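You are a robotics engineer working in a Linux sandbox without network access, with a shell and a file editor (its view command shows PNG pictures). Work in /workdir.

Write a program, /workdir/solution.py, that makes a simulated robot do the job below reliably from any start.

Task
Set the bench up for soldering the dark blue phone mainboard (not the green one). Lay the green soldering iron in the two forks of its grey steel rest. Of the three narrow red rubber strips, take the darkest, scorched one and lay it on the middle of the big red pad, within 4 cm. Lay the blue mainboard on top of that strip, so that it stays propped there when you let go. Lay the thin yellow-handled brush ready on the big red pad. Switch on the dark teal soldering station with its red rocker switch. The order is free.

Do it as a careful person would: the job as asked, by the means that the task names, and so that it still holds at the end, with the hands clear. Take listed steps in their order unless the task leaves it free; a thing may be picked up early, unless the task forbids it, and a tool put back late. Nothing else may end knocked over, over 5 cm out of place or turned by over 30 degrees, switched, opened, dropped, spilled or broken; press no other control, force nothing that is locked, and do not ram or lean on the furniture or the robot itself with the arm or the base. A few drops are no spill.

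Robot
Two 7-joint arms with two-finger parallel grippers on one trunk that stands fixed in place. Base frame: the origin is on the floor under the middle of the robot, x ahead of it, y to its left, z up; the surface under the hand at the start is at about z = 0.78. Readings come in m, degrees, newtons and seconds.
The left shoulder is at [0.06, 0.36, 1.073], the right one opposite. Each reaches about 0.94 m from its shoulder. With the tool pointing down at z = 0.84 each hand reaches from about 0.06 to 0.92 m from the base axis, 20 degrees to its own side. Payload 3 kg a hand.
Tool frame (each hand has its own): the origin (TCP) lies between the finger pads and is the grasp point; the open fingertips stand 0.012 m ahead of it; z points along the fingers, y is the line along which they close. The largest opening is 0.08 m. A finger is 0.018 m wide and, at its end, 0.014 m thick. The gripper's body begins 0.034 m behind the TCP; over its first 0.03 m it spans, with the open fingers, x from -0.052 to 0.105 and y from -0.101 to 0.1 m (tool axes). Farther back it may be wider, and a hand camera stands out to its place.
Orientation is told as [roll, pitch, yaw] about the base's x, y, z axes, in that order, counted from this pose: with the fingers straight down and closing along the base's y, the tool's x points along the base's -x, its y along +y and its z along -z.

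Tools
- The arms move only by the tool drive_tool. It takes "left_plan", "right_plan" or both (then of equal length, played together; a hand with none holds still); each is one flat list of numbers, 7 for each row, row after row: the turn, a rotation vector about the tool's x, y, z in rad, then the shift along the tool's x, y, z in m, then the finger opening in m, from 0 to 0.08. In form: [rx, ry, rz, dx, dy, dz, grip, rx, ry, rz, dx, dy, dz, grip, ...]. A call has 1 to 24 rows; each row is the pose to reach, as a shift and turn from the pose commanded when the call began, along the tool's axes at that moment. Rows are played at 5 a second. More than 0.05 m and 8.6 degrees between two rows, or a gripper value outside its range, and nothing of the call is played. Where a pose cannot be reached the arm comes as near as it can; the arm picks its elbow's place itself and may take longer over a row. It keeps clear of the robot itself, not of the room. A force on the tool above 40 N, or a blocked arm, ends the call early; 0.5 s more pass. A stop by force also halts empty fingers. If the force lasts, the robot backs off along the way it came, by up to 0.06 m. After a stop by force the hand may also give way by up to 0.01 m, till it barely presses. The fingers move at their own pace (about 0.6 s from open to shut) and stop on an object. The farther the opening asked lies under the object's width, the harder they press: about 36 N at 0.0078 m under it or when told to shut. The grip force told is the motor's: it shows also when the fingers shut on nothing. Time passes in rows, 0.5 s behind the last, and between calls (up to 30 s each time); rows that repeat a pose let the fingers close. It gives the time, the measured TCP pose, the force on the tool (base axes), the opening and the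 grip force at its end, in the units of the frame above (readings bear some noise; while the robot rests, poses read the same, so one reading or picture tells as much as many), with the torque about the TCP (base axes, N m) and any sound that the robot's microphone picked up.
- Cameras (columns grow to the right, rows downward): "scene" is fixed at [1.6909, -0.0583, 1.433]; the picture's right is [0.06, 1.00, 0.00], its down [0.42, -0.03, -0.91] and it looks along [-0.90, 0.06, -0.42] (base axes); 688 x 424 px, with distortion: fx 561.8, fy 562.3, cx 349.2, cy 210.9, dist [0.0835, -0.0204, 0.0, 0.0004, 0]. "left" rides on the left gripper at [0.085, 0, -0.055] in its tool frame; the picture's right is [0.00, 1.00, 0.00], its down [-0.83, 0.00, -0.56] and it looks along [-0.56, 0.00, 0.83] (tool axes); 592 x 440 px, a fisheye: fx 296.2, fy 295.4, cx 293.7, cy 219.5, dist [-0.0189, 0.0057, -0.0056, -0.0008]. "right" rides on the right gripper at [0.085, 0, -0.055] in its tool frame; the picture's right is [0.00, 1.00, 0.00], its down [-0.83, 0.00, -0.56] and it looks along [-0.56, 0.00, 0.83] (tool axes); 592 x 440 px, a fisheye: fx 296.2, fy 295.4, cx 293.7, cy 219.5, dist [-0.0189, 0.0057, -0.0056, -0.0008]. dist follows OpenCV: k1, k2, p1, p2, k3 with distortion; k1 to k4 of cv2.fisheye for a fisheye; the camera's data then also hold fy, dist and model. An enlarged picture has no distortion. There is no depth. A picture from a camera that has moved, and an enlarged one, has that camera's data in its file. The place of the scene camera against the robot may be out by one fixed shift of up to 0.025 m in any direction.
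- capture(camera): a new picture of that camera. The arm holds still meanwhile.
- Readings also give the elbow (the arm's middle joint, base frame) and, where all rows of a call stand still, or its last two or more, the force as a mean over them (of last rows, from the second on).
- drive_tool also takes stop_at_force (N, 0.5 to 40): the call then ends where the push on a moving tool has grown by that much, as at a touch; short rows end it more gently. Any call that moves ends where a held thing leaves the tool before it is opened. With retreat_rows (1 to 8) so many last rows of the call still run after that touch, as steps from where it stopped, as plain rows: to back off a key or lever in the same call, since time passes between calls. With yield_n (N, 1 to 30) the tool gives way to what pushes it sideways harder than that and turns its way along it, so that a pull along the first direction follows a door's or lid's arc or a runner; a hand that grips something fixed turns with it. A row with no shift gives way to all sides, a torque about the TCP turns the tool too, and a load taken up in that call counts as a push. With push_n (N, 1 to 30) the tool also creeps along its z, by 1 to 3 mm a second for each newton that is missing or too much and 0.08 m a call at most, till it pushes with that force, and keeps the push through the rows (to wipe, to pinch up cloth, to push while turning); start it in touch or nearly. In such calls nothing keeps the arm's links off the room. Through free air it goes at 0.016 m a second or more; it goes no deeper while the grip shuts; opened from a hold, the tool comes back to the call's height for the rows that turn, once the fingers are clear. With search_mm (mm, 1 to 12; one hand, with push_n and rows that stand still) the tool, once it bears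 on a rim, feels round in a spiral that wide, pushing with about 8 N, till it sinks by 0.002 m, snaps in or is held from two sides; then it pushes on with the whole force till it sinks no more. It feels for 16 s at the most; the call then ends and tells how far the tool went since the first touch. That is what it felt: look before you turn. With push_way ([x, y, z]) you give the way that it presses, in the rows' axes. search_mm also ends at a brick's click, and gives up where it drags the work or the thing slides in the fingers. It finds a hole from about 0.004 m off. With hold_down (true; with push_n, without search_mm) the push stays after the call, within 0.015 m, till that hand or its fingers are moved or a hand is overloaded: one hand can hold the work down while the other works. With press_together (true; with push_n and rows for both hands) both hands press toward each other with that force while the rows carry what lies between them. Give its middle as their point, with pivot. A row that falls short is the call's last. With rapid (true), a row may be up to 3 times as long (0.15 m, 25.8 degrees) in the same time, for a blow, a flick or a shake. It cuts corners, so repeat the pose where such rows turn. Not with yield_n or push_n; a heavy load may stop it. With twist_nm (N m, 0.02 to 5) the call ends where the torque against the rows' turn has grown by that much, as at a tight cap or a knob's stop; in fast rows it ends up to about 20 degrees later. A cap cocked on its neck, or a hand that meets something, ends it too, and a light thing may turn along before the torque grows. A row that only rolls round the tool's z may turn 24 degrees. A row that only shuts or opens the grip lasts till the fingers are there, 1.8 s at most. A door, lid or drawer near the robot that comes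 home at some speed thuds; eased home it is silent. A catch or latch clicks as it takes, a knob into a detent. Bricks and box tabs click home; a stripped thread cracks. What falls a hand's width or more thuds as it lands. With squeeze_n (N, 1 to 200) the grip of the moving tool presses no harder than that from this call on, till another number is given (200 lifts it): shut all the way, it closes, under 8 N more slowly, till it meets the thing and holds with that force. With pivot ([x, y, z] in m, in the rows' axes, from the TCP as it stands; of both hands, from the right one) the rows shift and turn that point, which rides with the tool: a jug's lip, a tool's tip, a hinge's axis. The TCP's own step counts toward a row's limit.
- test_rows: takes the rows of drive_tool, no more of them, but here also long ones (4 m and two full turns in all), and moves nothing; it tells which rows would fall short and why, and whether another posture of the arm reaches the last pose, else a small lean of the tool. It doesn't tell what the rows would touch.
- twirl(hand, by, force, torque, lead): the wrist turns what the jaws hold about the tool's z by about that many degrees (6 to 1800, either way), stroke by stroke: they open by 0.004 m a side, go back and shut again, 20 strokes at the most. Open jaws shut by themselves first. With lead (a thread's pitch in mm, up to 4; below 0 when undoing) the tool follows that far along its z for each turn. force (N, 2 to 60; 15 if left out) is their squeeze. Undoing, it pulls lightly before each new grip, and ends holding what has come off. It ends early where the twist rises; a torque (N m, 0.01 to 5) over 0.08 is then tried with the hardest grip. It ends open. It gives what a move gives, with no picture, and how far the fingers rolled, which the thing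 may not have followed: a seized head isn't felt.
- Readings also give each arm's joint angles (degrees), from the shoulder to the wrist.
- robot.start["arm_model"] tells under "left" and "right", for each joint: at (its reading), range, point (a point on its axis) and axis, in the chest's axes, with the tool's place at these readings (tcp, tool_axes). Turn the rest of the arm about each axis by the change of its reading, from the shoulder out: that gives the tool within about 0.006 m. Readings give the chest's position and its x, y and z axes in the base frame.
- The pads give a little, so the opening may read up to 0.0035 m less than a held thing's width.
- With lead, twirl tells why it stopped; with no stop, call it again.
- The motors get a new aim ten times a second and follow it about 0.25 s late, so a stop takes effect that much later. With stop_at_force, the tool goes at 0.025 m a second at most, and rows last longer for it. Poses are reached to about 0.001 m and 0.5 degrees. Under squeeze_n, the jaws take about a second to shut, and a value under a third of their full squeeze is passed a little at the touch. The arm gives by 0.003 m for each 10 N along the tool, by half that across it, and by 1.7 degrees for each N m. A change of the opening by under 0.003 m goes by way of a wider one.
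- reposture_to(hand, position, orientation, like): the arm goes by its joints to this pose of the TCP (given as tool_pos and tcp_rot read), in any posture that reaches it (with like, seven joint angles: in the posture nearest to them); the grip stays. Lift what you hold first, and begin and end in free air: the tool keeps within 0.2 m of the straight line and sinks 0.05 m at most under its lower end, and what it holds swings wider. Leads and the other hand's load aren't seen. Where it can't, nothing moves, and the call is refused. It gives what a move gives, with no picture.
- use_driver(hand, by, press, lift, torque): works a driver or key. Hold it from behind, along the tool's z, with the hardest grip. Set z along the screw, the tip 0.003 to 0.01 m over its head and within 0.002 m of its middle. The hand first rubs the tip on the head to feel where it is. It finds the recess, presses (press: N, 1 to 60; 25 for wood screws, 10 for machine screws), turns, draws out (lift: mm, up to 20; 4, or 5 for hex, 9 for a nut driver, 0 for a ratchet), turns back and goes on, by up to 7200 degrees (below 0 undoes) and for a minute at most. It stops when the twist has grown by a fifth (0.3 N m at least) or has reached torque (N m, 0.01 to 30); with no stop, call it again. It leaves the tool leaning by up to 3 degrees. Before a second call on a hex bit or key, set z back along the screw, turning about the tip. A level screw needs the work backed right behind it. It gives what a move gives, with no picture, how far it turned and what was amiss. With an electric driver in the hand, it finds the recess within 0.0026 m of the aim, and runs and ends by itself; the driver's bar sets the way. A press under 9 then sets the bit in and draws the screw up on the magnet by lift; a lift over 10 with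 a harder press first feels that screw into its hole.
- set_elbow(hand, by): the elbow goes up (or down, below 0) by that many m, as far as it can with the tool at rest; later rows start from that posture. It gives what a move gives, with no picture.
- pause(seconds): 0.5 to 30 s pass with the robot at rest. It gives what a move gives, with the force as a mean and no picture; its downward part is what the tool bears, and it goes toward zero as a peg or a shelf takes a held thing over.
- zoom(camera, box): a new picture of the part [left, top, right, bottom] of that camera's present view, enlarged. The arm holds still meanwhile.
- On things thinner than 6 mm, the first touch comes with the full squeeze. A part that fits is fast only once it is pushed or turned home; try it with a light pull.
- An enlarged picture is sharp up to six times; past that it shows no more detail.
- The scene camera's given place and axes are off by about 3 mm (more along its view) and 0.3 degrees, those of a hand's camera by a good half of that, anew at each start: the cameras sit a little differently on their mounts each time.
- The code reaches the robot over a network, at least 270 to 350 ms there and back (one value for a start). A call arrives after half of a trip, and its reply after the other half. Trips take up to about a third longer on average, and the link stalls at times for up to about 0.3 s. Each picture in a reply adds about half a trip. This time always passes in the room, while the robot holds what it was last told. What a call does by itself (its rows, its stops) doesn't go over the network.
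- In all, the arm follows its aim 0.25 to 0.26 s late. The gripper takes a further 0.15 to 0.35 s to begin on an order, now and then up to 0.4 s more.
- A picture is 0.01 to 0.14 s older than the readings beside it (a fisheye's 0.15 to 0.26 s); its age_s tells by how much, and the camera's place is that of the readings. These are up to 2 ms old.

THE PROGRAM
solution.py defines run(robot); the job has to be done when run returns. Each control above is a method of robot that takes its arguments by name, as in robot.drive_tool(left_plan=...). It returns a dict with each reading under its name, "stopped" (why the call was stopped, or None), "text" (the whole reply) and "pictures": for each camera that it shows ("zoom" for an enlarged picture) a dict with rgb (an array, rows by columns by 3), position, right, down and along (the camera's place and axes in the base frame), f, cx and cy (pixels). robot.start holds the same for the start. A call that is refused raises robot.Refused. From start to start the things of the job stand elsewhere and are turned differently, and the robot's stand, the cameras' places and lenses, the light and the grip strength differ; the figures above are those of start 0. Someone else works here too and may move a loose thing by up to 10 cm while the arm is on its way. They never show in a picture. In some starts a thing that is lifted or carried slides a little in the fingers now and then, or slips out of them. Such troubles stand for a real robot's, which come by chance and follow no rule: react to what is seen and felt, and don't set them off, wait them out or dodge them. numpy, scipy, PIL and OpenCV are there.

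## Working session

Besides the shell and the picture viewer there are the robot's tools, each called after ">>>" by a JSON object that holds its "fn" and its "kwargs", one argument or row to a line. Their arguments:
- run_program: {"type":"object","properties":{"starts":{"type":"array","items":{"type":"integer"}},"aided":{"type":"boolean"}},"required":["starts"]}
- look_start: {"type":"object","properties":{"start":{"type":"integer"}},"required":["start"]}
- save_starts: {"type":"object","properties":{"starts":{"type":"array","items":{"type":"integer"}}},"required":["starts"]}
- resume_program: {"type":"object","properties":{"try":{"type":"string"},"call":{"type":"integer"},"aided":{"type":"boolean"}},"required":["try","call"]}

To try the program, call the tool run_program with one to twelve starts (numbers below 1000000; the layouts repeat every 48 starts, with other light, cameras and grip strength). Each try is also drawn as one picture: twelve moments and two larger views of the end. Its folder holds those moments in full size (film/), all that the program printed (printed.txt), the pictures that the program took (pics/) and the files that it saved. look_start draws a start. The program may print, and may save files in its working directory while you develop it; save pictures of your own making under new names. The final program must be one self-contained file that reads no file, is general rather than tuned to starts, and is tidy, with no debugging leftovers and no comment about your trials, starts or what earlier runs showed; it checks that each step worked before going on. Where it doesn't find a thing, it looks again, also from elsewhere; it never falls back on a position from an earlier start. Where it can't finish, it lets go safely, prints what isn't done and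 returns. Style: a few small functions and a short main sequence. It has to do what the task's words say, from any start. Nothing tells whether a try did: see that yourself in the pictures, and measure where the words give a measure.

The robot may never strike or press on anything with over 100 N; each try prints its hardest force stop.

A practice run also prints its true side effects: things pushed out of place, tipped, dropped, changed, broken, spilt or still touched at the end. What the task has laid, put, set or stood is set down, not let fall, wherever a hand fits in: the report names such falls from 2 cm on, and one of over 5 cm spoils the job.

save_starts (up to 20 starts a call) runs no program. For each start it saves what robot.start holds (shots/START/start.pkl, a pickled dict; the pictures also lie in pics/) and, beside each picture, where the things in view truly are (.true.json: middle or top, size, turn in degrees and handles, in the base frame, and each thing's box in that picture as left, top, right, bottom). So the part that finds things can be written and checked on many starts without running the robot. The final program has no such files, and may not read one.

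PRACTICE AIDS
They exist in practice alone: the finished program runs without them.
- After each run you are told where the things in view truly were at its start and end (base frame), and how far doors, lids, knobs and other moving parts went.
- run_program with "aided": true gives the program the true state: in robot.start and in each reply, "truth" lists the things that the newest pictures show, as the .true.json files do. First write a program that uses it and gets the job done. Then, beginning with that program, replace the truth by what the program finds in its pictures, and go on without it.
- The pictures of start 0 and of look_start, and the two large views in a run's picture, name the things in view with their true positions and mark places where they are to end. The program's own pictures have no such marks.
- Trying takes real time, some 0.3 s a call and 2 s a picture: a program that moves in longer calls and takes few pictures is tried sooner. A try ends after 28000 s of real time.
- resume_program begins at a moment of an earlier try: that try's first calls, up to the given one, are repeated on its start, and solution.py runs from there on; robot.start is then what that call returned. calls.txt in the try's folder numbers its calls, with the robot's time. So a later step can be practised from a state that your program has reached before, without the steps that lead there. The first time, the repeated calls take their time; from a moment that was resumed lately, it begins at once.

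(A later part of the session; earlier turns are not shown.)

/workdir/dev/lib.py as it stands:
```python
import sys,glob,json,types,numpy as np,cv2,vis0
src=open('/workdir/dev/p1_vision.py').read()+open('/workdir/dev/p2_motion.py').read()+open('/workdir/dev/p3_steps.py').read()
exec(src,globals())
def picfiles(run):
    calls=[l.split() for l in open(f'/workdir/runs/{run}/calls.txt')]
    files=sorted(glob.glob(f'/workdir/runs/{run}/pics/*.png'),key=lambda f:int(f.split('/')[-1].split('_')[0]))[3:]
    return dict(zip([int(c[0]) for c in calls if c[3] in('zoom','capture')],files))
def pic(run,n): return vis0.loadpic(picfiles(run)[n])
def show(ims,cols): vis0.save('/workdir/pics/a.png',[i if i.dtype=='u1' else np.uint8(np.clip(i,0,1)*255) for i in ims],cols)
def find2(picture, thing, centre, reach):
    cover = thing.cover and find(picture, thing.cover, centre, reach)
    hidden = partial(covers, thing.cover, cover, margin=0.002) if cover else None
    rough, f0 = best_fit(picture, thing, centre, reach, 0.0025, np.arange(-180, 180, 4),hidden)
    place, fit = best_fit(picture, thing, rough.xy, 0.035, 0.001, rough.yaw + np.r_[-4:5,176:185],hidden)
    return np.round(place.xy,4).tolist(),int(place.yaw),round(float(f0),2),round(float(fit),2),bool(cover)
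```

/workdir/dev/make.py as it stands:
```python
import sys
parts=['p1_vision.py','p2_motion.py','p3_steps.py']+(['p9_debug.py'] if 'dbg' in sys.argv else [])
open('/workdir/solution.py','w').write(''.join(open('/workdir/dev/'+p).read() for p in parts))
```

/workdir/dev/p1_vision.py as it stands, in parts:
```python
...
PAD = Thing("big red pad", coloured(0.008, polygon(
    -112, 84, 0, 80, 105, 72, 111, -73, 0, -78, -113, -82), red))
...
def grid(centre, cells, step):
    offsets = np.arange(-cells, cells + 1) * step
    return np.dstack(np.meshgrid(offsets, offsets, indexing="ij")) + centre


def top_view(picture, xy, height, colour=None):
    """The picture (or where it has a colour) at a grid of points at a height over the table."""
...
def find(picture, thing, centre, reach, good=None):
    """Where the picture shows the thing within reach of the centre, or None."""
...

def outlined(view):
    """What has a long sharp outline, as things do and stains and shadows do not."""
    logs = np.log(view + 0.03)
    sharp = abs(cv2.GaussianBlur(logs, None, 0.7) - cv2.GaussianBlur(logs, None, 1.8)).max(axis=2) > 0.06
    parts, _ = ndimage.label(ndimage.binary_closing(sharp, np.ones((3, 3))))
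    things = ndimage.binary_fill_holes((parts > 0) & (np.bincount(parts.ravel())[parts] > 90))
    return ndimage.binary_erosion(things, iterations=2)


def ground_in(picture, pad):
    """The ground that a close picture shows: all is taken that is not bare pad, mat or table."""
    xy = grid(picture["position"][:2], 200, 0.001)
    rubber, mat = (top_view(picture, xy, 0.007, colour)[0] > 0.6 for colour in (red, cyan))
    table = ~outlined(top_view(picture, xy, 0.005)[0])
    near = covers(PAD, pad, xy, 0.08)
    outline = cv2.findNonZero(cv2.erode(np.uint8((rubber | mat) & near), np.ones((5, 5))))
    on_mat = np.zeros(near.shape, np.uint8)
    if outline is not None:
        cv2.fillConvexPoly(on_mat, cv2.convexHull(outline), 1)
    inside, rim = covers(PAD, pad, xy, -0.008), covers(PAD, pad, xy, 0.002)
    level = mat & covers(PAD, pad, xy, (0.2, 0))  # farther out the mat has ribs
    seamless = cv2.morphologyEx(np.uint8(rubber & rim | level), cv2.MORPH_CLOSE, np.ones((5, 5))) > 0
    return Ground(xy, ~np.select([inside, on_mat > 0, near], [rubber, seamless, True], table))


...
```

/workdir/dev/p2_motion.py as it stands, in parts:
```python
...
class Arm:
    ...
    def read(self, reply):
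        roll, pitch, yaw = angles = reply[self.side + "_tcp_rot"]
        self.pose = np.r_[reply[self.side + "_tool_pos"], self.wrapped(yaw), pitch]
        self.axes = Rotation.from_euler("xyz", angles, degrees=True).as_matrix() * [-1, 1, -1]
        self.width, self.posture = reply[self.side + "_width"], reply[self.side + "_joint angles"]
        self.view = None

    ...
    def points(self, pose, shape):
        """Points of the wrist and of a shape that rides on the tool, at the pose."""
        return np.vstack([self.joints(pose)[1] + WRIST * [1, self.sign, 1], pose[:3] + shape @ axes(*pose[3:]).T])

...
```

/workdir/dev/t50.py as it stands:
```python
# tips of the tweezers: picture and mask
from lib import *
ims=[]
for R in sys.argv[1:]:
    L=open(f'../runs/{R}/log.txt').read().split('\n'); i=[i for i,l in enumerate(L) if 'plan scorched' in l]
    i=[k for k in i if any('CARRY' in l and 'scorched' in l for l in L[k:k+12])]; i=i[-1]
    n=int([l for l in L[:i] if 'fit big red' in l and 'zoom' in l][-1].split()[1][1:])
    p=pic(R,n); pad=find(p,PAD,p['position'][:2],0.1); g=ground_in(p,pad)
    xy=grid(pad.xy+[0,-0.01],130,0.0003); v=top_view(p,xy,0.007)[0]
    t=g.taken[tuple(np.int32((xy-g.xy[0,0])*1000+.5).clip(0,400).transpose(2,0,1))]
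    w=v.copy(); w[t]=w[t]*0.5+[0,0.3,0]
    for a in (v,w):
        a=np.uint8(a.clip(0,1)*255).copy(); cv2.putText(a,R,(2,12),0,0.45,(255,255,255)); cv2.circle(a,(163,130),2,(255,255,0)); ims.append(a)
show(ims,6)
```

View /workdir/pics/a.png

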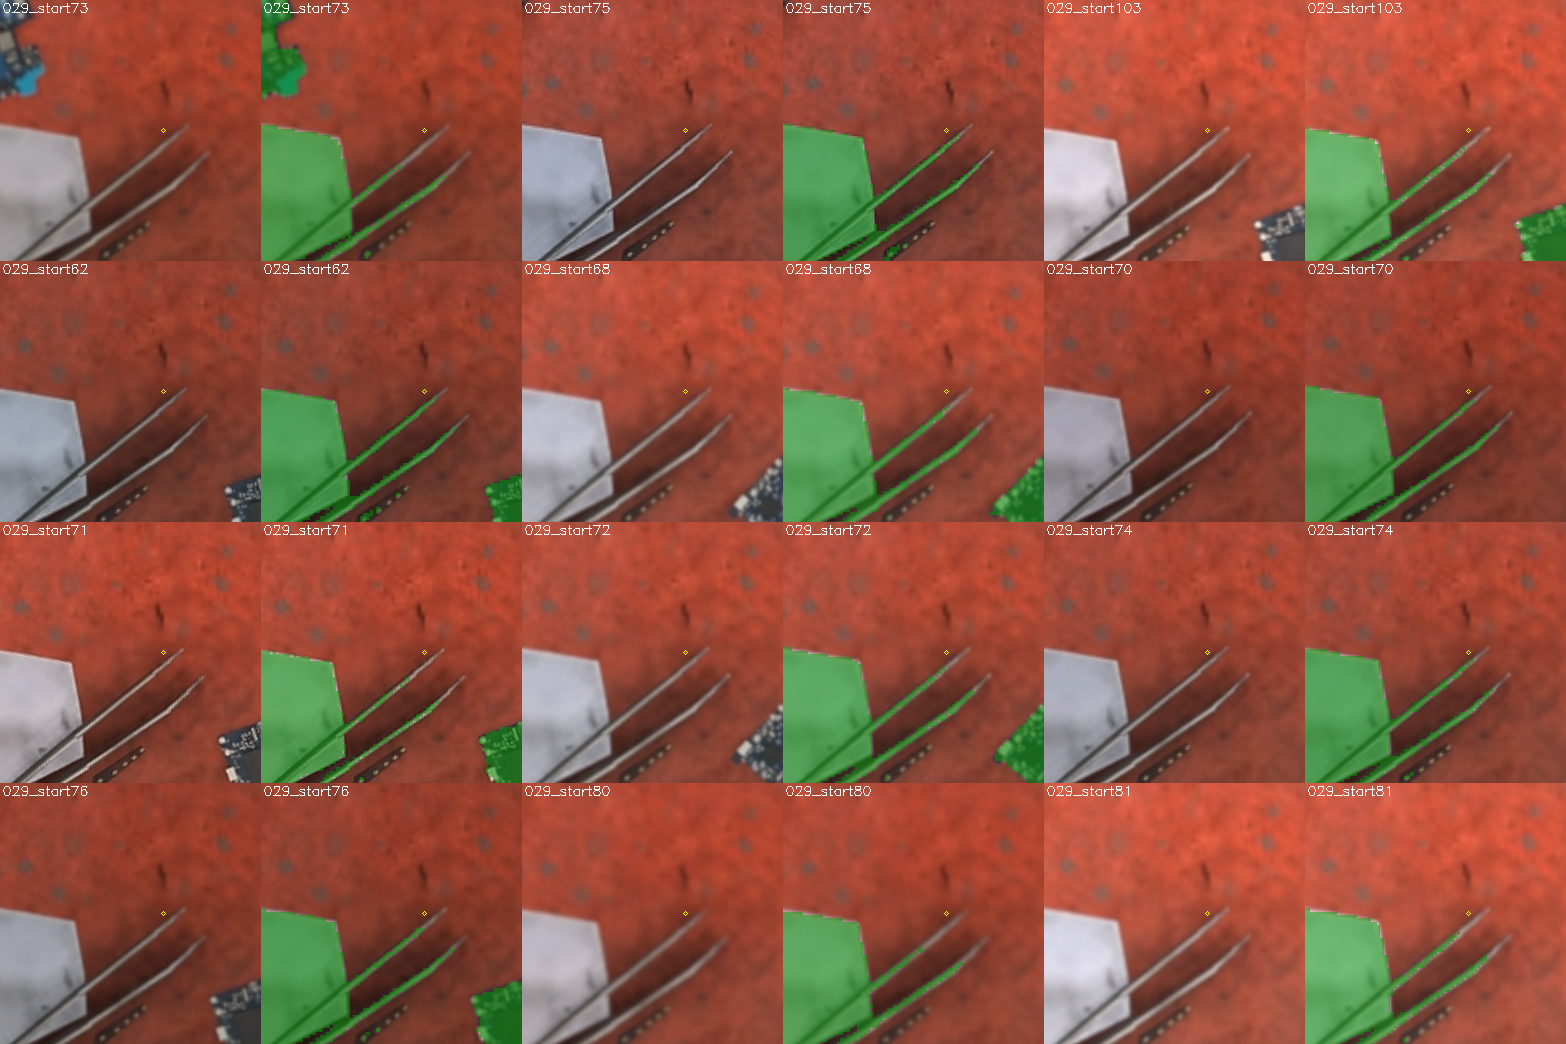

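```bash
cd /workdir/dev && cat > t51.py <<'EOF'
from lib import *
ims=[]
for R in sys.argv[1:]:
    L=open(f'../runs/{R}/log.txt').read().split('\n'); i=[i for i,l in enumerate(L) if 'plan scorched' in l]
    i=[k for k in i if any('CARRY' in l and 'scorched' in l for l in L[k:k+12])]; i=i[-1]
    n=int([l for l in L[:i] if 'fit big red' in l and 'zoom' in l][-1].split()[1][1:])
    p=pic(R,n); pad=find(p,PAD,p['position'][:2],0.1); g=ground_in(p,pad)
    xy=grid(pad.xy+[0,-0.01],50,0.001); v=top_view(p,xy,0.007)[0]
    l=np.log(v[...,1:].mean(axis=2)+0.03)
    th=ndimage.white_tophat(l,4)
    for a in (v,np.dstack([th/0.4]*3),np.dstack([th>0.10,th>0.14,th>0.18])*1.0):
        a=cv2.resize(np.uint8(a.clip(0,1)*255),(260,260),interpolation=0); cv2.putText(a,R,(2,12),0,0.45,(255,255,0)); ims.append(a)
show(ims,6)
EOF
python t51.py 029_start73 029_start75 029_start103 029_start62 029_start71 029_start76 029_start80 029_start81
```

```text
(no output)
```

View /workdir/pics/a.png

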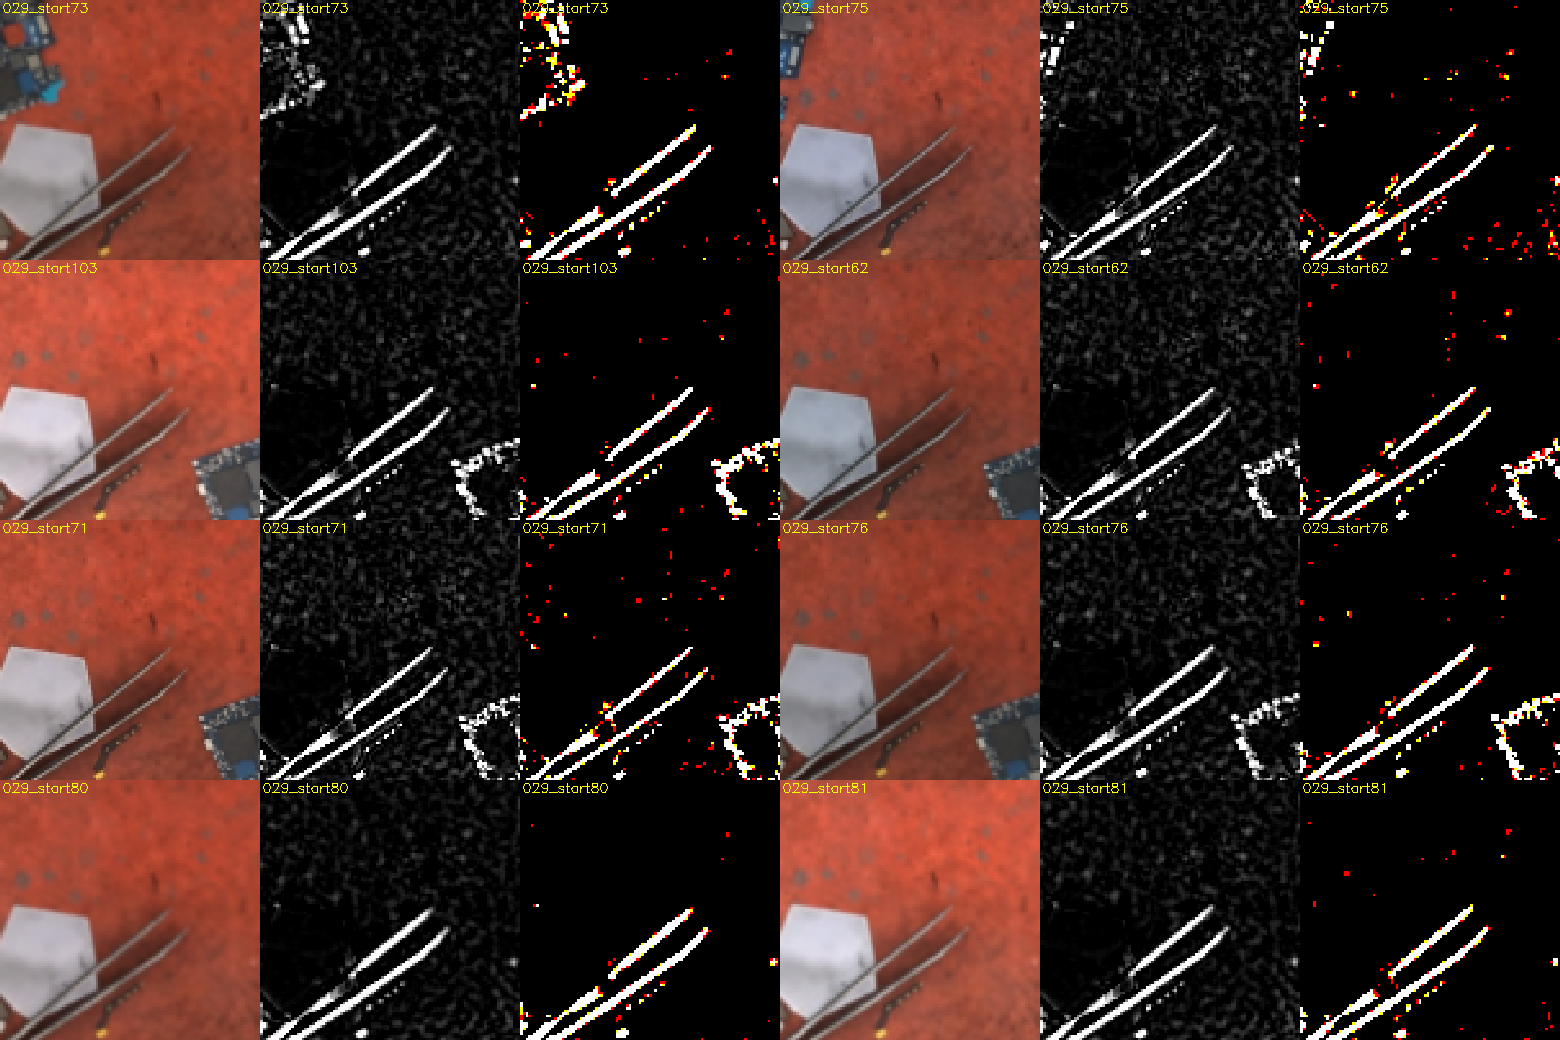

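```bash
cd /workdir/dev && cp -r p1_vision.py p2_motion.py p3_steps.py old2/ 2>/dev/null; mkdir -p old3 && cp p1_vision.py p2_motion.py p3_steps.py old3/ && python - <<'EOF'
s=open('p1_vision.py').read()
s=s.replace('''def ground_in(picture, pad):''','''def streaks(view):
    """Long pale lines on red, from things too thin to show their own colour."""
    lines, _ = ndimage.label(ndimage.white_tophat(np.log(view[..., 1:].mean(axis=2) + 0.03), 4) > 0.16, np.ones((3, 3)))
    return (lines > 0) & (np.bincount(lines.ravel())[lines] > 20)


def ground_in(picture, pad):''')
s=s.replace('''    table = ~outlined(top_view(picture, xy, 0.005)[0])
''','''    table, thin = ~outlined(top_view(picture, xy, 0.005)[0]), streaks(top_view(picture, xy, 0.01)[0])
''')
s=s.replace("[rubber, seamless, True]","[rubber & ~thin, seamless, True]")
open('p1_vision.py','w').write(s)
EOF
(python t48.py m1 029 > /tmp/m1.txt 2>&1 &  python t48.py m2 028 > /tmp/m2.txt 2>&1; wait); cat /tmp/m1.txt /tmp/m2.txt
```

```text
029_start103 8s left ['6.5/2.3', '1.9/0.6', '3.2/1.5'] -> blue mainboard
029_start62 8s left ['15.2/10.0', '2.1/0.8', '3.9/1.2'] -> blue mainboard
029_start68 12s left ['10.2/5.6', '1.4/0.2', '3.6/1.5'] -> blue mainboard
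029_start70 9s left ['2.6/1.3', '8.4/7.1', '3.4/1.3'] -> slide
029_start71 9s left ['10.6/7.2', '1.6/0.3', '3.3/1.3'] -> blue mainboard
029_start72 9s left ['6.8/5.0', '1.4/0.2', '3.4/1.3'] -> blue mainboard
029_start73 8s left ['9.5/1.3', '1.3/0.1', '3.2/1.3'] -> blue mainboard
029_start74 7s left ['2.7/1.3', '3.6/2.4', '3.8/1.3'] -> slide
029_start75 9s left ['8.4/5.6', '2.5/0.3', '2.9/1.3'] -> blue mainboard
029_start76 9s right ['12.8/9.4', '1.3/0.2', '3.2/1.2'] -> blue mainboard
029_start80 8s left ['2.9/1.2', '1.8/0.6', '3.3/1.2'] -> slide
029_start81 8s left ['2.3/1.0', '6.7/5.2', '2.4/1.0'] -> slide
028_start102 8s left ['11.7/9.4', '5.5/3.2', '2.6/1.2'] -> blue mainboard
028_start103 9s left ['6.3/2.1', '1.9/0.6', '2.9/1.2'] -> blue mainboard
028_start109 9s left ['2.7/1.3', '1.6/0.5', '3.1/1.3'] -> blue mainboard
028_start110 9s left ['15.1/10.0', '1.6/0.3', '4.3/1.2'] -> blue mainboard
028_start126 8s left ['3.7/1.2', '2.8/1.0', '2.9/1.2'] -> slide
028_start49 9s left ['12.3/9.8', '4.8/3.2', '3.1/1.2'] -> blue mainboard
028_start64 9s left ['10.1/6.6', '1.8/0.5', '3.3/1.5'] -> blue mainboard
028_start65 9s left ['3.4/1.2', '3.2/2.0', '2.9/1.2'] -> slide
028_start66 9s left ['8.3/6.2', '1.5/0.3', '3.4/1.5'] -> blue mainboard
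028_start67 8s left ['13.2/8.2', '1.8/0.8', '3.2/1.3'] -> blue mainboard
028_start78 9s left ['3.4/1.2', '2.8/0.9', '3.4/1.2'] -> slide
028_start97 9s left ['12.7/9.8', '4.9/3.2', '3.2/1.3'] -> blue mainboard
```

View /workdir/pics/m1.png

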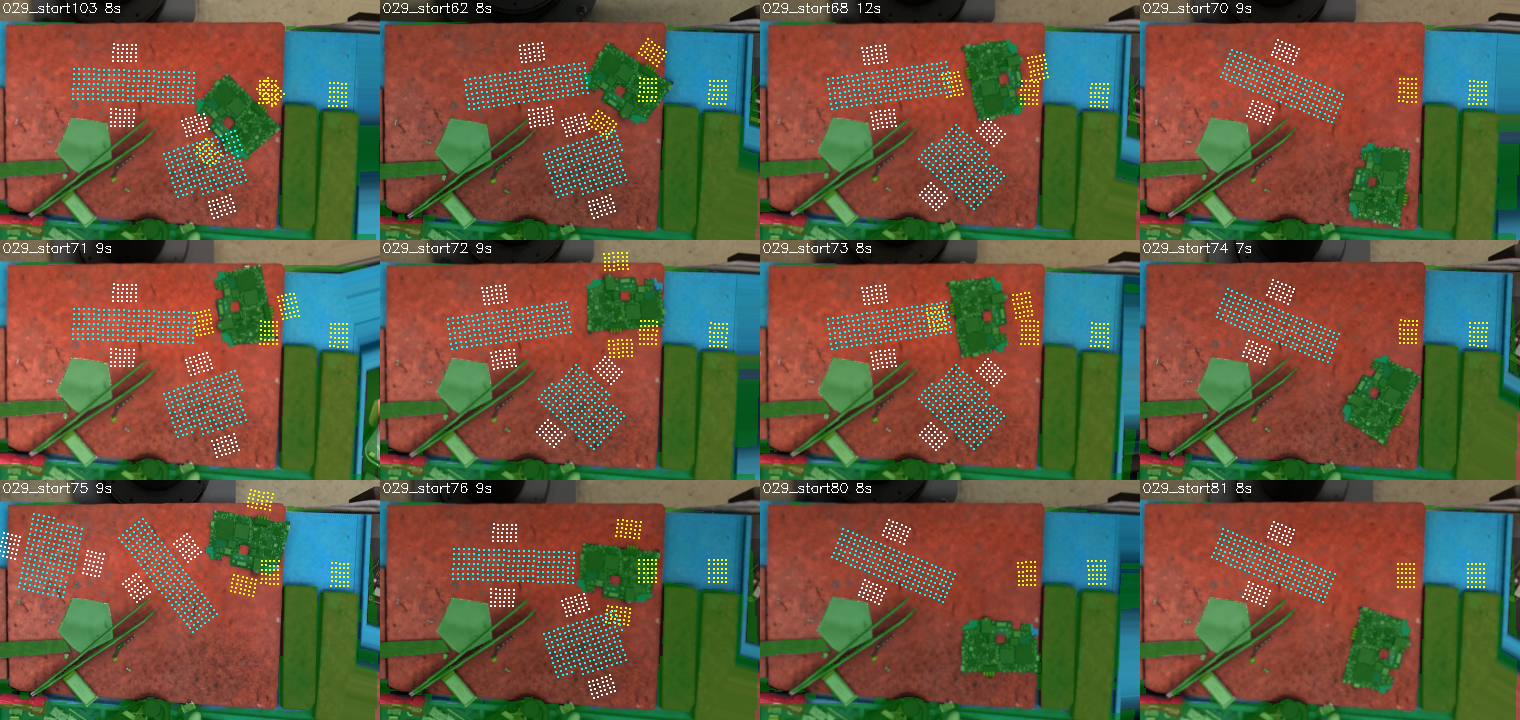

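```bash
cd /workdir && python - <<'EOF'
s=open('dev/p1_vision.py').read()
s=s.replace('''    lines, _ = ndimage.label(ndimage.white_tophat(np.log(view[..., 1:].mean(axis=2) + 0.03), 4) > 0.16, np.ones((3, 3)))
    return (lines > 0) & (np.bincount(lines.ravel())[lines] > 20)
''','''    paleness = np.log(view[..., 1:].mean(axis=2) + 0.03)
    return larger_than(20, ndimage.white_tophat(paleness, 4) > 0.16, np.ones((3, 3)))
''')
s=s.replace('''    parts, _ = ndimage.label(ndimage.binary_closing(sharp, np.ones((3, 3))))
    things = ndimage.binary_fill_holes((parts > 0) & (np.bincount(parts.ravel())[parts] > 90))
''','''    things = ndimage.binary_fill_holes(larger_than(90, ndimage.binary_closing(sharp, np.ones((3, 3)))))
''')
s=s.replace('''def outlined(view):''','''def larger_than(size, mask, neighbours=None):
    """The connected parts of a mask that have more than so many points."""
    parts, _ = ndimage.label(mask, neighbours)
    return mask & (np.bincount(parts.ravel())[parts] > size)


def outlined(view):''')
open('dev/p1_vision.py','w').write(s)
EOF
cd dev && python t50.py 029_start73 >/dev/null && cd .. && python dev/make.py dbg
```

```text
(no output)
```

>>> {"fn": "run_program", "kwargs": {
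  "starts": [73,75,110,121,123,98,99,100,101,104,105,106]
}}

```text
start 73: the program ran to its end; ended at 539 s after 192 calls; force stops 0; side effects: none; picture: runs/030_start73/film.png
truly, at the start (base frame, m): soldering iron middle [0.321, -0.047, 0.795], turned -101.0 degrees; iron rest top [0.347, -0.205, 0.804], turned -90.0 degrees; scorched rubber block middle [0.409, 0.145, 0.787], turned 0.0 degrees; red soldering pad middle [0.372, 0.02, 0.785], turned -92.0 degrees; blue phone mainboard middle [0.335, 0.081, 0.79], turned -170.0 degrees; yellow flux brush middle [0.813, 0.475, 0.784], turned -76.0 degrees; soldering station switch middle [0.606, -0.168, 0.83], turned to -12.0 degrees (shut -12.0, open 12.0); flux jar lid middle [0.6, 0.14, 0.801], turned -90.0 degrees; white ear tip middle [0.482, 0.102, 0.789], turned -87.0 degrees; white earbud middle [0.47, 0.069, 0.791], turned -102.0 degrees; large shield can middle [0.505, 0.109, 0.784], turned -75.0 degrees; earbud cell middle [0.475, 0.104, 0.785], turned -101.0 degrees; camera bracket middle [0.506, 0.151, 0.784], turned -92.0 degrees; taped sensor middle [0.475, 0.092, 0.785], turned -94.0 degrees; square lithium cell middle [0.503, 0.068, 0.785], turned -70.0 degrees; plastic pry stick middle [0.477, 0.043, 0.79], turned -28.0 degrees
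truly, at the end (base frame, m): soldering iron middle [0.344, -0.192, 0.811], turned -91.0 degrees; iron rest top [0.347, -0.205, 0.804], turned -90.0 degrees; scorched rubber block middle [0.351, 0.039, 0.792], turned 30.0 degrees; red soldering pad middle [0.372, 0.02, 0.785], turned -92.0 degrees; blue phone mainboard middle [0.354, 0.04, 0.798], turned -150.0 degrees; yellow flux brush middle [0.372, 0.114, 0.792], turned -2.0 degrees; soldering station switch middle [0.606, -0.168, 0.83], turned to 12.0 degrees (shut -12.0, open 12.0); white ear tip middle [0.482, 0.102, 0.789], turned -87.0 degrees; white earbud middle [0.47, 0.069, 0.791], turned -102.0 degrees; earbud cell middle [0.475, 0.104, 0.785], turned -100.0 degrees; taped sensor middle [0.475, 0.092, 0.785], turned -94.0 degrees; earpiece speaker middle [0.457, 0.056, 0.789], turned -67.0 degrees; long rubber block middle [0.417, 0.175, 0.787], turned 0.0 degrees; plastic pry stick middle [0.477, 0.043, 0.79], turned -28.0 degrees; large shield can middle [0.505, 0.109, 0.784], turned -75.0 degrees; square lithium cell middle [0.503, 0.068, 0.785], turned -70.0 degrees
truly, parts that move: soldering station switch turns from -12 (shut) to 12 (open) degrees: -12 at the start, -12 to 12 on the way, 12 at the end; temperature dial turns from 0 (shut) to 240 (open) degrees: 120 at the start, 120 to 120 on the way, 120 at the end; right mat lid turns from 0 (shut) to 130 (open) degrees: -0 at the start, -0 to -0 on the way, -0 at the end; middle mat lid turns from 0 (shut) to 130 (open) degrees: -0 at the start, -0 to -0 on the way, -0 at the end; left mat lid turns from 0 (shut) to 130 (open) degrees: -0 at the start, -0 to -0 on the way, -0 at the end; curing box lid turns from 0 (shut) to 100 (open)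 degrees: -0 at the start, -0 to -0 on the way, -0 at the end; tweezers arm turns from 0 (shut) to 5 (open) degrees: -0 at the start, -0 to -0 on the way, -0 at the end; charger switch turns from -12 (shut) to 12 (open) degrees: -12 at the start, -12 to -12 on the way, -12 at the end
brush_on_pad: a finger came down on something at the yellow brush
The bench is set up.

start 75: the program ran to its end; ended at 436 s after 162 calls; force stops 0; side effects: none; picture: runs/030_start75/film.png
truly, at the start (base frame, m): soldering iron middle [0.321, -0.097, 0.795], turned -101.0 degrees; iron rest top [0.347, -0.255, 0.804], turned -90.0 degrees; scorched rubber block middle [0.409, 0.095, 0.787], turned 0.0 degrees; red soldering pad middle [0.372, -0.03, 0.785], turned -92.0 degrees; blue phone mainboard middle [0.324, 0.053, 0.79], turned 79.0 degrees; yellow flux brush middle [0.645, 0.25, 0.784], turned -88.0 degrees; soldering station switch middle [0.606, -0.218, 0.83], turned to -12.0 degrees (shut -12.0, open 12.0); curing box lid middle [0.434, -0.321, 0.815], turned to -0.0 degrees (shut 0.0, open 100.0); solder mask jar lid middle [0.71, 0.135, 0.805], turned -90.0 degrees; curing box button middle [0.417, -0.401, 0.811], slid to -0.0 (shut 0.0, open 0.002); flux jar lid middle [0.6, 0.09, 0.801], turned -90.0 degrees; solder mask jar middle [0.71, 0.135, 0.793], turned -90.0 degrees; UV curing box middle [0.435, -0.339, 0.795], turned -90.0 degrees; flux jar middle [0.6, 0.09, 0.791], turned -90.0 degrees; soldering iron cord middle [0.498, -0.273, 0.784]; solder reel middle [0.69, 0.038, 0.792], turned -170.0 degrees
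truly, at the end (base frame, m): soldering iron middle [0.342, -0.241, 0.811], turned -91.0 degrees; iron rest top [0.347, -0.255, 0.804], turned -90.0 degrees; scorched rubber block middle [0.351, -0.009, 0.792], turned 29.0 degrees; red soldering pad middle [0.372, -0.03, 0.785], turned -92.0 degrees; blue phone mainboard middle [0.354, -0.009, 0.798], turned -151.0 degrees; yellow flux brush middle [0.374, 0.063, 0.792], turned 178.0 degrees; soldering station switch middle [0.606, -0.218, 0.83], turned to 12.0 degrees (shut -12.0, open 12.0); white ear tip middle [0.482, 0.052, 0.789], turned -87.0 degrees; white earbud middle [0.47, 0.019, 0.791], turned -102.0 degrees; earbud cell middle [0.475, 0.054, 0.785], turned -101.0 degrees; taped sensor middle [0.475, 0.042, 0.785], turned -94.0 degrees; earpiece speaker middle [0.457, 0.006, 0.789], turned -66.0 degrees; long rubber block middle [0.417, 0.125, 0.787], turned 0.0 degrees; plastic pry stick middle [0.477, -0.007, 0.79], turned -28.0 degrees; large shield can middle [0.505, 0.059, 0.784], turned -75.0 degrees; square lithium cell middle [0.503, 0.019, 0.785], turned -70.0 degrees
truly, parts that move: soldering station switch turns from -12 (shut) to 12 (open) degrees: -12 at the start, -12 to 12 on the way, 12 at the end; curing box lid turns from 0 (shut) to 100 (open) degrees: -0 at the start, -0 to -0 on the way, -0 at the end; curing box button slides from 0 (shut) to 2 (open) mm: -0 at the start, -0 to -0 on the way, -0 at the end; charger switch turns from -12 (shut) to 12 (open) degrees: -12 at the start, -12 to -12 on the way, -12 at the end; fan rotor turns from 0 (shut) to 360 (open) degrees: -0 at the start, -0 to -0 on the way, -0 at the end; heating plate dial turns from 0 (shut) to 240 (open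) degrees: 0 at the start, 0 to 0 on the way, 0 at the end; temperature dial turns from 0 (shut) to 240 (open) degrees: 120 at the start, 120 to 120 on the way, 120 at the end; left mat lid turns from 0 (shut) to 130 (open) degrees: -0 at the start, -0 to -0 on the way, -0 at the end
The bench is set up.

start 110: the program ran to its end; ended at 408 s after 157 calls; force stops 0; side effects: none; picture: runs/030_start110/film.png
truly, at the start (base frame, m): soldering iron middle [0.371, -0.047, 0.795], turned -101.0 degrees; iron rest top [0.397, -0.205, 0.804], turned -90.0 degrees; scorched rubber block middle [0.459, 0.145, 0.787], turned 0.0 degrees; red soldering pad middle [0.422, 0.02, 0.785], turned -92.0 degrees; blue phone mainboard middle [0.393, 0.102, 0.79], turned 57.0 degrees; yellow flux brush middle [0.691, 0.262, 0.784], turned 90.0 degrees; soldering station switch middle [0.656, -0.168, 0.83], turned to -12.0 degrees (shut -12.0, open 12.0); fan rotor middle [0.635, -0.43, 0.847], turned to -0.0 degrees (shut 0.0, open 360.0); curing box lid middle [0.484, -0.271, 0.815], turned to -0.0 degrees (shut 0.0, open 100.0); fume fan middle [0.62, -0.43, 0.842], turned -90.0 degrees; curing box button middle [0.467, -0.352, 0.811], slid to -0.0 (shut 0.0, open 0.002); curing box cord middle [0.657, -0.339, 0.792]; UV curing box middle [0.485, -0.289, 0.795], turned -90.0 degrees; charger switch middle [0.59, 0.525, 0.987], turned to -12.0 degrees (shut -12.0, open 12.0); soldering iron cord middle [0.548, -0.223, 0.784]; temperature dial middle [0.664, -0.117, 0.839], turned to 120.0 degrees (shut 0.0, open 240.0)
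truly, at the end (base frame, m): soldering iron middle [0.393, -0.193, 0.811], turned -90.0 degrees; iron rest top [0.397, -0.205, 0.804], turned -90.0 degrees; scorched rubber block middle [0.392, 0.012, 0.792], turned 90.0 degrees; red soldering pad middle [0.422, 0.02, 0.785], turned -92.0 degrees; blue phone mainboard middle [0.389, 0.008, 0.798], turned 91.0 degrees; yellow flux brush middle [0.421, 0.1, 0.792], turned 168.0 degrees; soldering station switch middle [0.656, -0.168, 0.83], turned to 11.9 degrees (shut -12.0, open 12.0); white earbud middle [0.52, 0.069, 0.791], turned -102.0 degrees; white ear tip middle [0.532, 0.102, 0.789], turned -87.0 degrees; earpiece speaker middle [0.507, 0.056, 0.789], turned -66.0 degrees; earbud cell middle [0.525, 0.104, 0.785], turned -101.0 degrees; taped sensor middle [0.525, 0.092, 0.785], turned -94.0 degrees; plastic pry stick middle [0.527, 0.043, 0.79], turned -28.0 degrees; long rubber block middle [0.467, 0.175, 0.787], turned 0.0 degrees; silicone work mat middle [0.464, 0.034, 0.784], turned -92.0 degrees; large shield can middle [0.555, 0.109, 0.784], turned -75.0 degrees
truly, parts that move: soldering station switch turns from -12 (shut) to 12 (open) degrees: -12 at the start, -12 to 12 on the way, 11.9 at the end; fan rotor turns from 0 (shut) to 360 (open) degrees: -0 at the start, -0 to -0 on the way, -0 at the end; curing box lid turns from 0 (shut) to 100 (open) degrees: -0 at the start, -0 to -0 on the way, -0 at the end; curing box button slides from 0 (shut) to 2 (open) mm: -0 at the start, -0 to -0 on the way, -0 at the end; charger switch turns from -12 (shut) to 12 (open) degrees: -12 at the start, -12 to -12 on the way, -12 at the end; temperature dial turns from 0 (shut) to 240 (open) degrees: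 120 at the start, 120 to 120 on the way, 120 at the end; heating plate dial turns from 0 (shut) to 240 (open) degrees: 0 at the start, 0 to 0 on the way, 0 at the end; heating plate switch turns from -12 (shut) to 12 (open) degrees: -12 at the start, -12 to -12 on the way, -12 at the end
The bench is set up.

start 121: the program ran to its end; ended at 490 s after 181 calls; force stops 0; side effects: none; picture: runs/030_start121/film.png
truly, at the start (base frame, m): soldering iron middle [0.321, -0.047, 0.795], turned -101.0 degrees; iron rest top [0.347, -0.205, 0.804], turned -90.0 degrees; scorched rubber block middle [0.409, 0.145, 0.787], turned 0.0 degrees; red soldering pad middle [0.372, 0.02, 0.785], turned -92.0 degrees; blue phone mainboard middle [0.335, 0.081, 0.79], turned -170.0 degrees; yellow flux brush middle [0.813, 0.475, 0.784], turned -76.0 degrees; soldering station switch middle [0.606, -0.168, 0.83], turned to -12.0 degrees (shut -12.0, open 12.0); flux jar lid middle [0.6, 0.14, 0.801], turned -90.0 degrees; white earbud middle [0.47, 0.069, 0.791], turned -102.0 degrees; square lithium cell middle [0.503, 0.068, 0.785], turned -70.0 degrees; plastic pry stick middle [0.477, 0.043, 0.79], turned -28.0 degrees; large shield can middle [0.505, 0.109, 0.784], turned -75.0 degrees; earbud cell middle [0.475, 0.104, 0.785], turned -101.0 degrees; taped sensor middle [0.475, 0.092, 0.785], turned -94.0 degrees; earpiece speaker middle [0.457, 0.056, 0.789], turned -66.0 degrees; fan rotor middle [0.585, -0.43, 0.847], turned to -0.0 degrees (shut 0.0, open 360.0)
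truly, at the end (base frame, m): soldering iron middle [0.346, -0.192, 0.811], turned -89.0 degrees; iron rest top [0.347, -0.205, 0.804], turned -90.0 degrees; scorched rubber block middle [0.351, 0.04, 0.792], turned 30.0 degrees; red soldering pad middle [0.372, 0.02, 0.785], turned -92.0 degrees; blue phone mainboard middle [0.352, 0.038, 0.798], turned -151.0 degrees; yellow flux brush middle [0.388, 0.111, 0.792], turned 177.0 degrees; soldering station switch middle [0.606, -0.168, 0.83], turned to 12.0 degrees (shut -12.0, open 12.0); white ear tip middle [0.483, 0.101, 0.789], turned -87.0 degrees; white earbud middle [0.47, 0.069, 0.791], turned -102.0 degrees; earbud cell middle [0.475, 0.104, 0.785], turned -100.0 degrees; taped sensor middle [0.475, 0.092, 0.785], turned -94.0 degrees; earpiece speaker middle [0.457, 0.056, 0.789], turned -66.0 degrees; plastic pry stick middle [0.477, 0.043, 0.79], turned -28.0 degrees; large shield can middle [0.505, 0.108, 0.784], turned -75.0 degrees; square lithium cell middle [0.503, 0.068, 0.785], turned -70.0 degrees; long rubber block middle [0.417, 0.175, 0.787], turned 0.0 degrees
truly, parts that move: soldering station switch turns from -12 (shut) to 12 (open) degrees: -12 at the start, -12 to 12 on the way, 12 at the end; fan rotor turns from 0 (shut) to 360 (open) degrees: -0 at the start, -0 to -0 on the way, -0 at the end; temperature dial turns from 0 (shut) to 240 (open) degrees: 120 at the start, 120 to 120 on the way, 120 at the end; right mat lid turns from 0 (shut) to 130 (open) degrees: -0 at the start, -0 to -0 on the way, -0 at the end; middle mat lid turns from 0 (shut) to 130 (open) degrees: -0 at the start, -0 to -0 on the way, -0 at the end; left mat lid turns from 0 (shut) to 130 (open) degrees: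 -0 at the start, -0 to -0 on the way, -0 at the end; curing box lid turns from 0 (shut) to 100 (open) degrees: -0 at the start, -0 to -0 on the way, -0 at the end; tweezers arm turns from 0 (shut) to 5 (open) degrees: -0 at the start, -0 to -0 on the way, -0 at the end
strip_on_pad: the fingers did not close well on the blue mainboard
The bench is set up.

start 123: the program ran to its end; ended at 511 s after 199 calls; force stops 0; side effects: none; picture: runs/030_start123/film.png
truly, at the start (base frame, m): soldering iron middle [0.321, -0.097, 0.795], turned -101.0 degrees; iron rest top [0.347, -0.255, 0.804], turned -90.0 degrees; scorched rubber block middle [0.409, 0.095, 0.787], turned 0.0 degrees; red soldering pad middle [0.372, -0.03, 0.785], turned -92.0 degrees; blue phone mainboard middle [0.324, 0.053, 0.79], turned 79.0 degrees; yellow flux brush middle [0.645, 0.25, 0.784], turned -88.0 degrees; soldering station switch middle [0.606, -0.218, 0.83], turned to -12.0 degrees (shut -12.0, open 12.0); charger switch middle [0.54, 0.475, 0.987], turned to -12.0 degrees (shut -12.0, open 12.0); fan rotor middle [0.585, -0.48, 0.847], turned to -0.0 degrees (shut 0.0, open 360.0); fume fan middle [0.57, -0.48, 0.842], turned -90.0 degrees; board brush middle [0.591, 0.239, 0.786], turned -82.0 degrees; tan supply lead middle [0.415, 0.278, 0.845]; curing box lid middle [0.434, -0.321, 0.815], turned to -0.0 degrees (shut 0.0, open 100.0); curing box button middle [0.417, -0.401, 0.811], slid to -0.0 (shut 0.0, open 0.002); beige supply lead middle [0.409, 0.288, 0.84]; white supply lead middle [0.401, 0.28, 0.844]
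truly, at the end (base frame, m): soldering iron middle [0.344, -0.242, 0.811], turned -91.0 degrees; iron rest top [0.347, -0.255, 0.804], turned -90.0 degrees; scorched rubber block middle [0.344, -0.039, 0.792], turned 89.0 degrees; red soldering pad middle [0.372, -0.03, 0.785], turned -92.0 degrees; blue phone mainboard middle [0.343, -0.041, 0.798], turned 89.0 degrees; yellow flux brush middle [0.377, 0.049, 0.792], turned -12.0 degrees; soldering station switch middle [0.606, -0.218, 0.83], turned to 12.0 degrees (shut -12.0, open 12.0); white earbud middle [0.47, 0.019, 0.791], turned -102.0 degrees; white ear tip middle [0.483, 0.052, 0.789], turned -87.0 degrees; earpiece speaker middle [0.457, 0.006, 0.789], turned -67.0 degrees; earbud cell middle [0.475, 0.054, 0.785], turned -100.0 degrees; taped sensor middle [0.475, 0.042, 0.785], turned -94.0 degrees; plastic pry stick middle [0.477, -0.007, 0.79], turned -28.0 degrees; large shield can middle [0.505, 0.059, 0.784], turned -75.0 degrees; square lithium cell middle [0.503, 0.019, 0.785], turned -70.0 degrees; long rubber block middle [0.417, 0.125, 0.787], turned 0.0 degrees
truly, parts that move: soldering station switch turns from -12 (shut) to 12 (open) degrees: -12 at the start, -12 to 12 on the way, 12 at the end; charger switch turns from -12 (shut) to 12 (open) degrees: -12 at the start, -12 to -12 on the way, -12 at the end; fan rotor turns from 0 (shut) to 360 (open) degrees: -0 at the start, -0 to -0 on the way, -0 at the end; curing box lid turns from 0 (shut) to 100 (open) degrees: -0 at the start, -0 to -0 on the way, -0 at the end; curing box button slides from 0 (shut) to 2 (open) mm: -0 at the start, -0 to -0 on the way, -0 at the end; temperature dial turns from 0 (shut) to 240 (open)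 degrees: 120 at the start, 120 to 120 on the way, 120 at the end; left mat lid turns from 0 (shut) to 130 (open) degrees: -0 at the start, -0 to -0 on the way, -0 at the end; middle mat lid turns from 0 (shut) to 130 (open) degrees: -0 at the start, -0 to -0 on the way, -0 at the end
iron_on_rest: stopped in row 7 (left hand): the held thing left the tool; the commanded pose is now the measured one
brush_on_pad: stopped in row 3 (left hand): the held thing left the tool; the commanded pose is now the measured one
The bench is set up.

start 98: the program ran to its end; ended at 368 s after 136 calls; force stops 0; side effects: none; picture: runs/030_start98/film.png
truly, at the start (base frame, m): soldering iron middle [0.321, -0.047, 0.795], turned -101.0 degrees; iron rest top [0.347, -0.205, 0.804], turned -90.0 degrees; scorched rubber block middle [0.409, 0.145, 0.787], turned 0.0 degrees; red soldering pad middle [0.372, 0.02, 0.785], turned -92.0 degrees; blue phone mainboard middle [0.41, 0.094, 0.79], turned 2.0 degrees; yellow flux brush middle [0.828, 0.335, 0.784], turned -119.0 degrees; soldering station switch middle [0.606, -0.168, 0.83], turned to -12.0 degrees (shut -12.0, open 12.0); temperature dial middle [0.614, -0.117, 0.839], turned to 120.0 degrees (shut 0.0, open 240.0); soldering station cord middle [0.674, -0.231, 0.799]; soldering station plug middle [0.757, -0.245, 0.81], turned -90.0 degrees; fan rotor middle [0.585, -0.43, 0.847], turned to -0.0 degrees (shut 0.0, open 360.0); curing box plug middle [0.757, -0.335, 0.81], turned -90.0 degrees; curing box cord middle [0.607, -0.339, 0.792]; soldering station middle [0.62, -0.135, 0.804], turned -90.0 degrees; fume fan middle [0.57, -0.43, 0.842], turned -90.0 degrees; fume fan cord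 middle [0.671, -0.427, 0.799]
truly, at the end (base frame, m): soldering iron middle [0.346, -0.191, 0.811], turned -92.0 degrees; iron rest top [0.347, -0.205, 0.804], turned -90.0 degrees; scorched rubber block middle [0.343, 0.013, 0.792], turned 79.0 degrees; red soldering pad middle [0.372, 0.02, 0.785], turned -92.0 degrees; blue phone mainboard middle [0.343, 0.008, 0.798], turned 171.0 degrees; yellow flux brush middle [0.37, 0.108, 0.792], turned 178.0 degrees; soldering station switch middle [0.606, -0.168, 0.83], turned to 12.0 degrees (shut -12.0, open 12.0); long rubber block middle [0.417, 0.175, 0.787], turned 0.0 degrees; white ear tip middle [0.482, 0.102, 0.789], turned -87.0 degrees; earbud cell middle [0.475, 0.104, 0.785], turned -101.0 degrees; taped sensor middle [0.475, 0.092, 0.785], turned -94.0 degrees; white earbud middle [0.47, 0.069, 0.791], turned -102.0 degrees; tan supply lead middle [0.415, 0.328, 0.845]; earpiece speaker middle [0.457, 0.056, 0.789], turned -66.0 degrees; camera bracket middle [0.506, 0.15, 0.784], turned -92.0 degrees; charging board middle [0.353, 0.214, 0.781], turned -28.0 degrees
truly, parts that move: soldering station switch turns from -12 (shut) to 12 (open) degrees: -12 at the start, -12 to 12 on the way, 12 at the end; temperature dial turns from 0 (shut) to 240 (open) degrees: 120 at the start, 120 to 120 on the way, 120 at the end; fan rotor turns from 0 (shut) to 360 (open) degrees: -0 at the start, -0 to -0 on the way, -0 at the end; charger switch turns from -12 (shut) to 12 (open) degrees: -12 at the start, -12 to -12 on the way, -12 at the end; middle mat lid turns from 0 (shut) to 130 (open) degrees: -0 at the start, -0 to -0 on the way, -0 at the end; right mat lid turns from 0 (shut) to 130 (open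) degrees: -0 at the start, -0 to -0 on the way, -0 at the end; left mat lid turns from 0 (shut) to 130 (open) degrees: -0 at the start, -0 to -0 on the way, -0 at the end; curing box lid turns from 0 (shut) to 100 (open) degrees: -0 at the start, -0 to -0 on the way, -0 at the end
The bench is set up.

start 99: the program ran to its end; ended at 474 s after 181 calls; force stops 0; side effects: none; picture: runs/030_start99/film.png
truly, at the start (base frame, m): soldering iron middle [0.321, 0.053, 0.795], turned -101.0 degrees; iron rest top [0.347, -0.105, 0.804], turned -90.0 degrees; scorched rubber block middle [0.409, 0.245, 0.787], turned 0.0 degrees; red soldering pad middle [0.372, 0.12, 0.785], turned -92.0 degrees; blue phone mainboard middle [0.396, 0.2, 0.79], turned 91.0 degrees; yellow flux brush middle [0.835, 0.531, 0.784], turned -51.0 degrees; soldering station switch middle [0.606, -0.068, 0.83], turned to -12.0 degrees (shut -12.0, open 12.0); temperature dial middle [0.614, -0.017, 0.839], turned to 120.0 degrees (shut 0.0, open 240.0); fan rotor middle [0.585, -0.33, 0.847], turned to -0.0 degrees (shut 0.0, open 360.0); charger switch middle [0.54, 0.625, 0.987], turned to -12.0 degrees (shut -12.0, open 12.0); soldering station cord middle [0.674, -0.131, 0.799]; curing box cord middle [0.607, -0.239, 0.792]; tan supply lead middle [0.415, 0.428, 0.845]; curing box lid middle [0.434, -0.171, 0.815], turned to -0.0 degrees (shut 0.0, open 100.0); soldering station middle [0.62, -0.035, 0.804], turned -90.0 degrees; fume fan middle [0.57, -0.33, 0.842], turned -90.0 degrees
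truly, at the end (base frame, m): soldering iron middle [0.345, -0.094, 0.811], turned -89.0 degrees; iron rest top [0.347, -0.105, 0.804], turned -90.0 degrees; scorched rubber block middle [0.342, 0.113, 0.792], turned 69.0 degrees; red soldering pad middle [0.372, 0.12, 0.785], turned -92.0 degrees; blue phone mainboard middle [0.338, 0.1, 0.798], turned 156.0 degrees; yellow flux brush middle [0.375, 0.202, 0.792], turned 8.0 degrees; soldering station switch middle [0.606, -0.068, 0.83], turned to 12.0 degrees (shut -12.0, open 12.0); white earbud middle [0.47, 0.169, 0.791], turned -102.0 degrees; white ear tip middle [0.482, 0.202, 0.789], turned -87.0 degrees; earpiece speaker middle [0.457, 0.156, 0.789], turned -67.0 degrees; earbud cell middle [0.475, 0.204, 0.785], turned -100.0 degrees; taped sensor middle [0.475, 0.192, 0.785], turned -94.0 degrees; plastic pry stick middle [0.477, 0.143, 0.79], turned -28.0 degrees; long rubber block middle [0.417, 0.275, 0.787], turned 0.0 degrees; large shield can middle [0.505, 0.209, 0.784], turned -75.0 degrees; square lithium cell middle [0.503, 0.168, 0.785], turned -70.0 degrees
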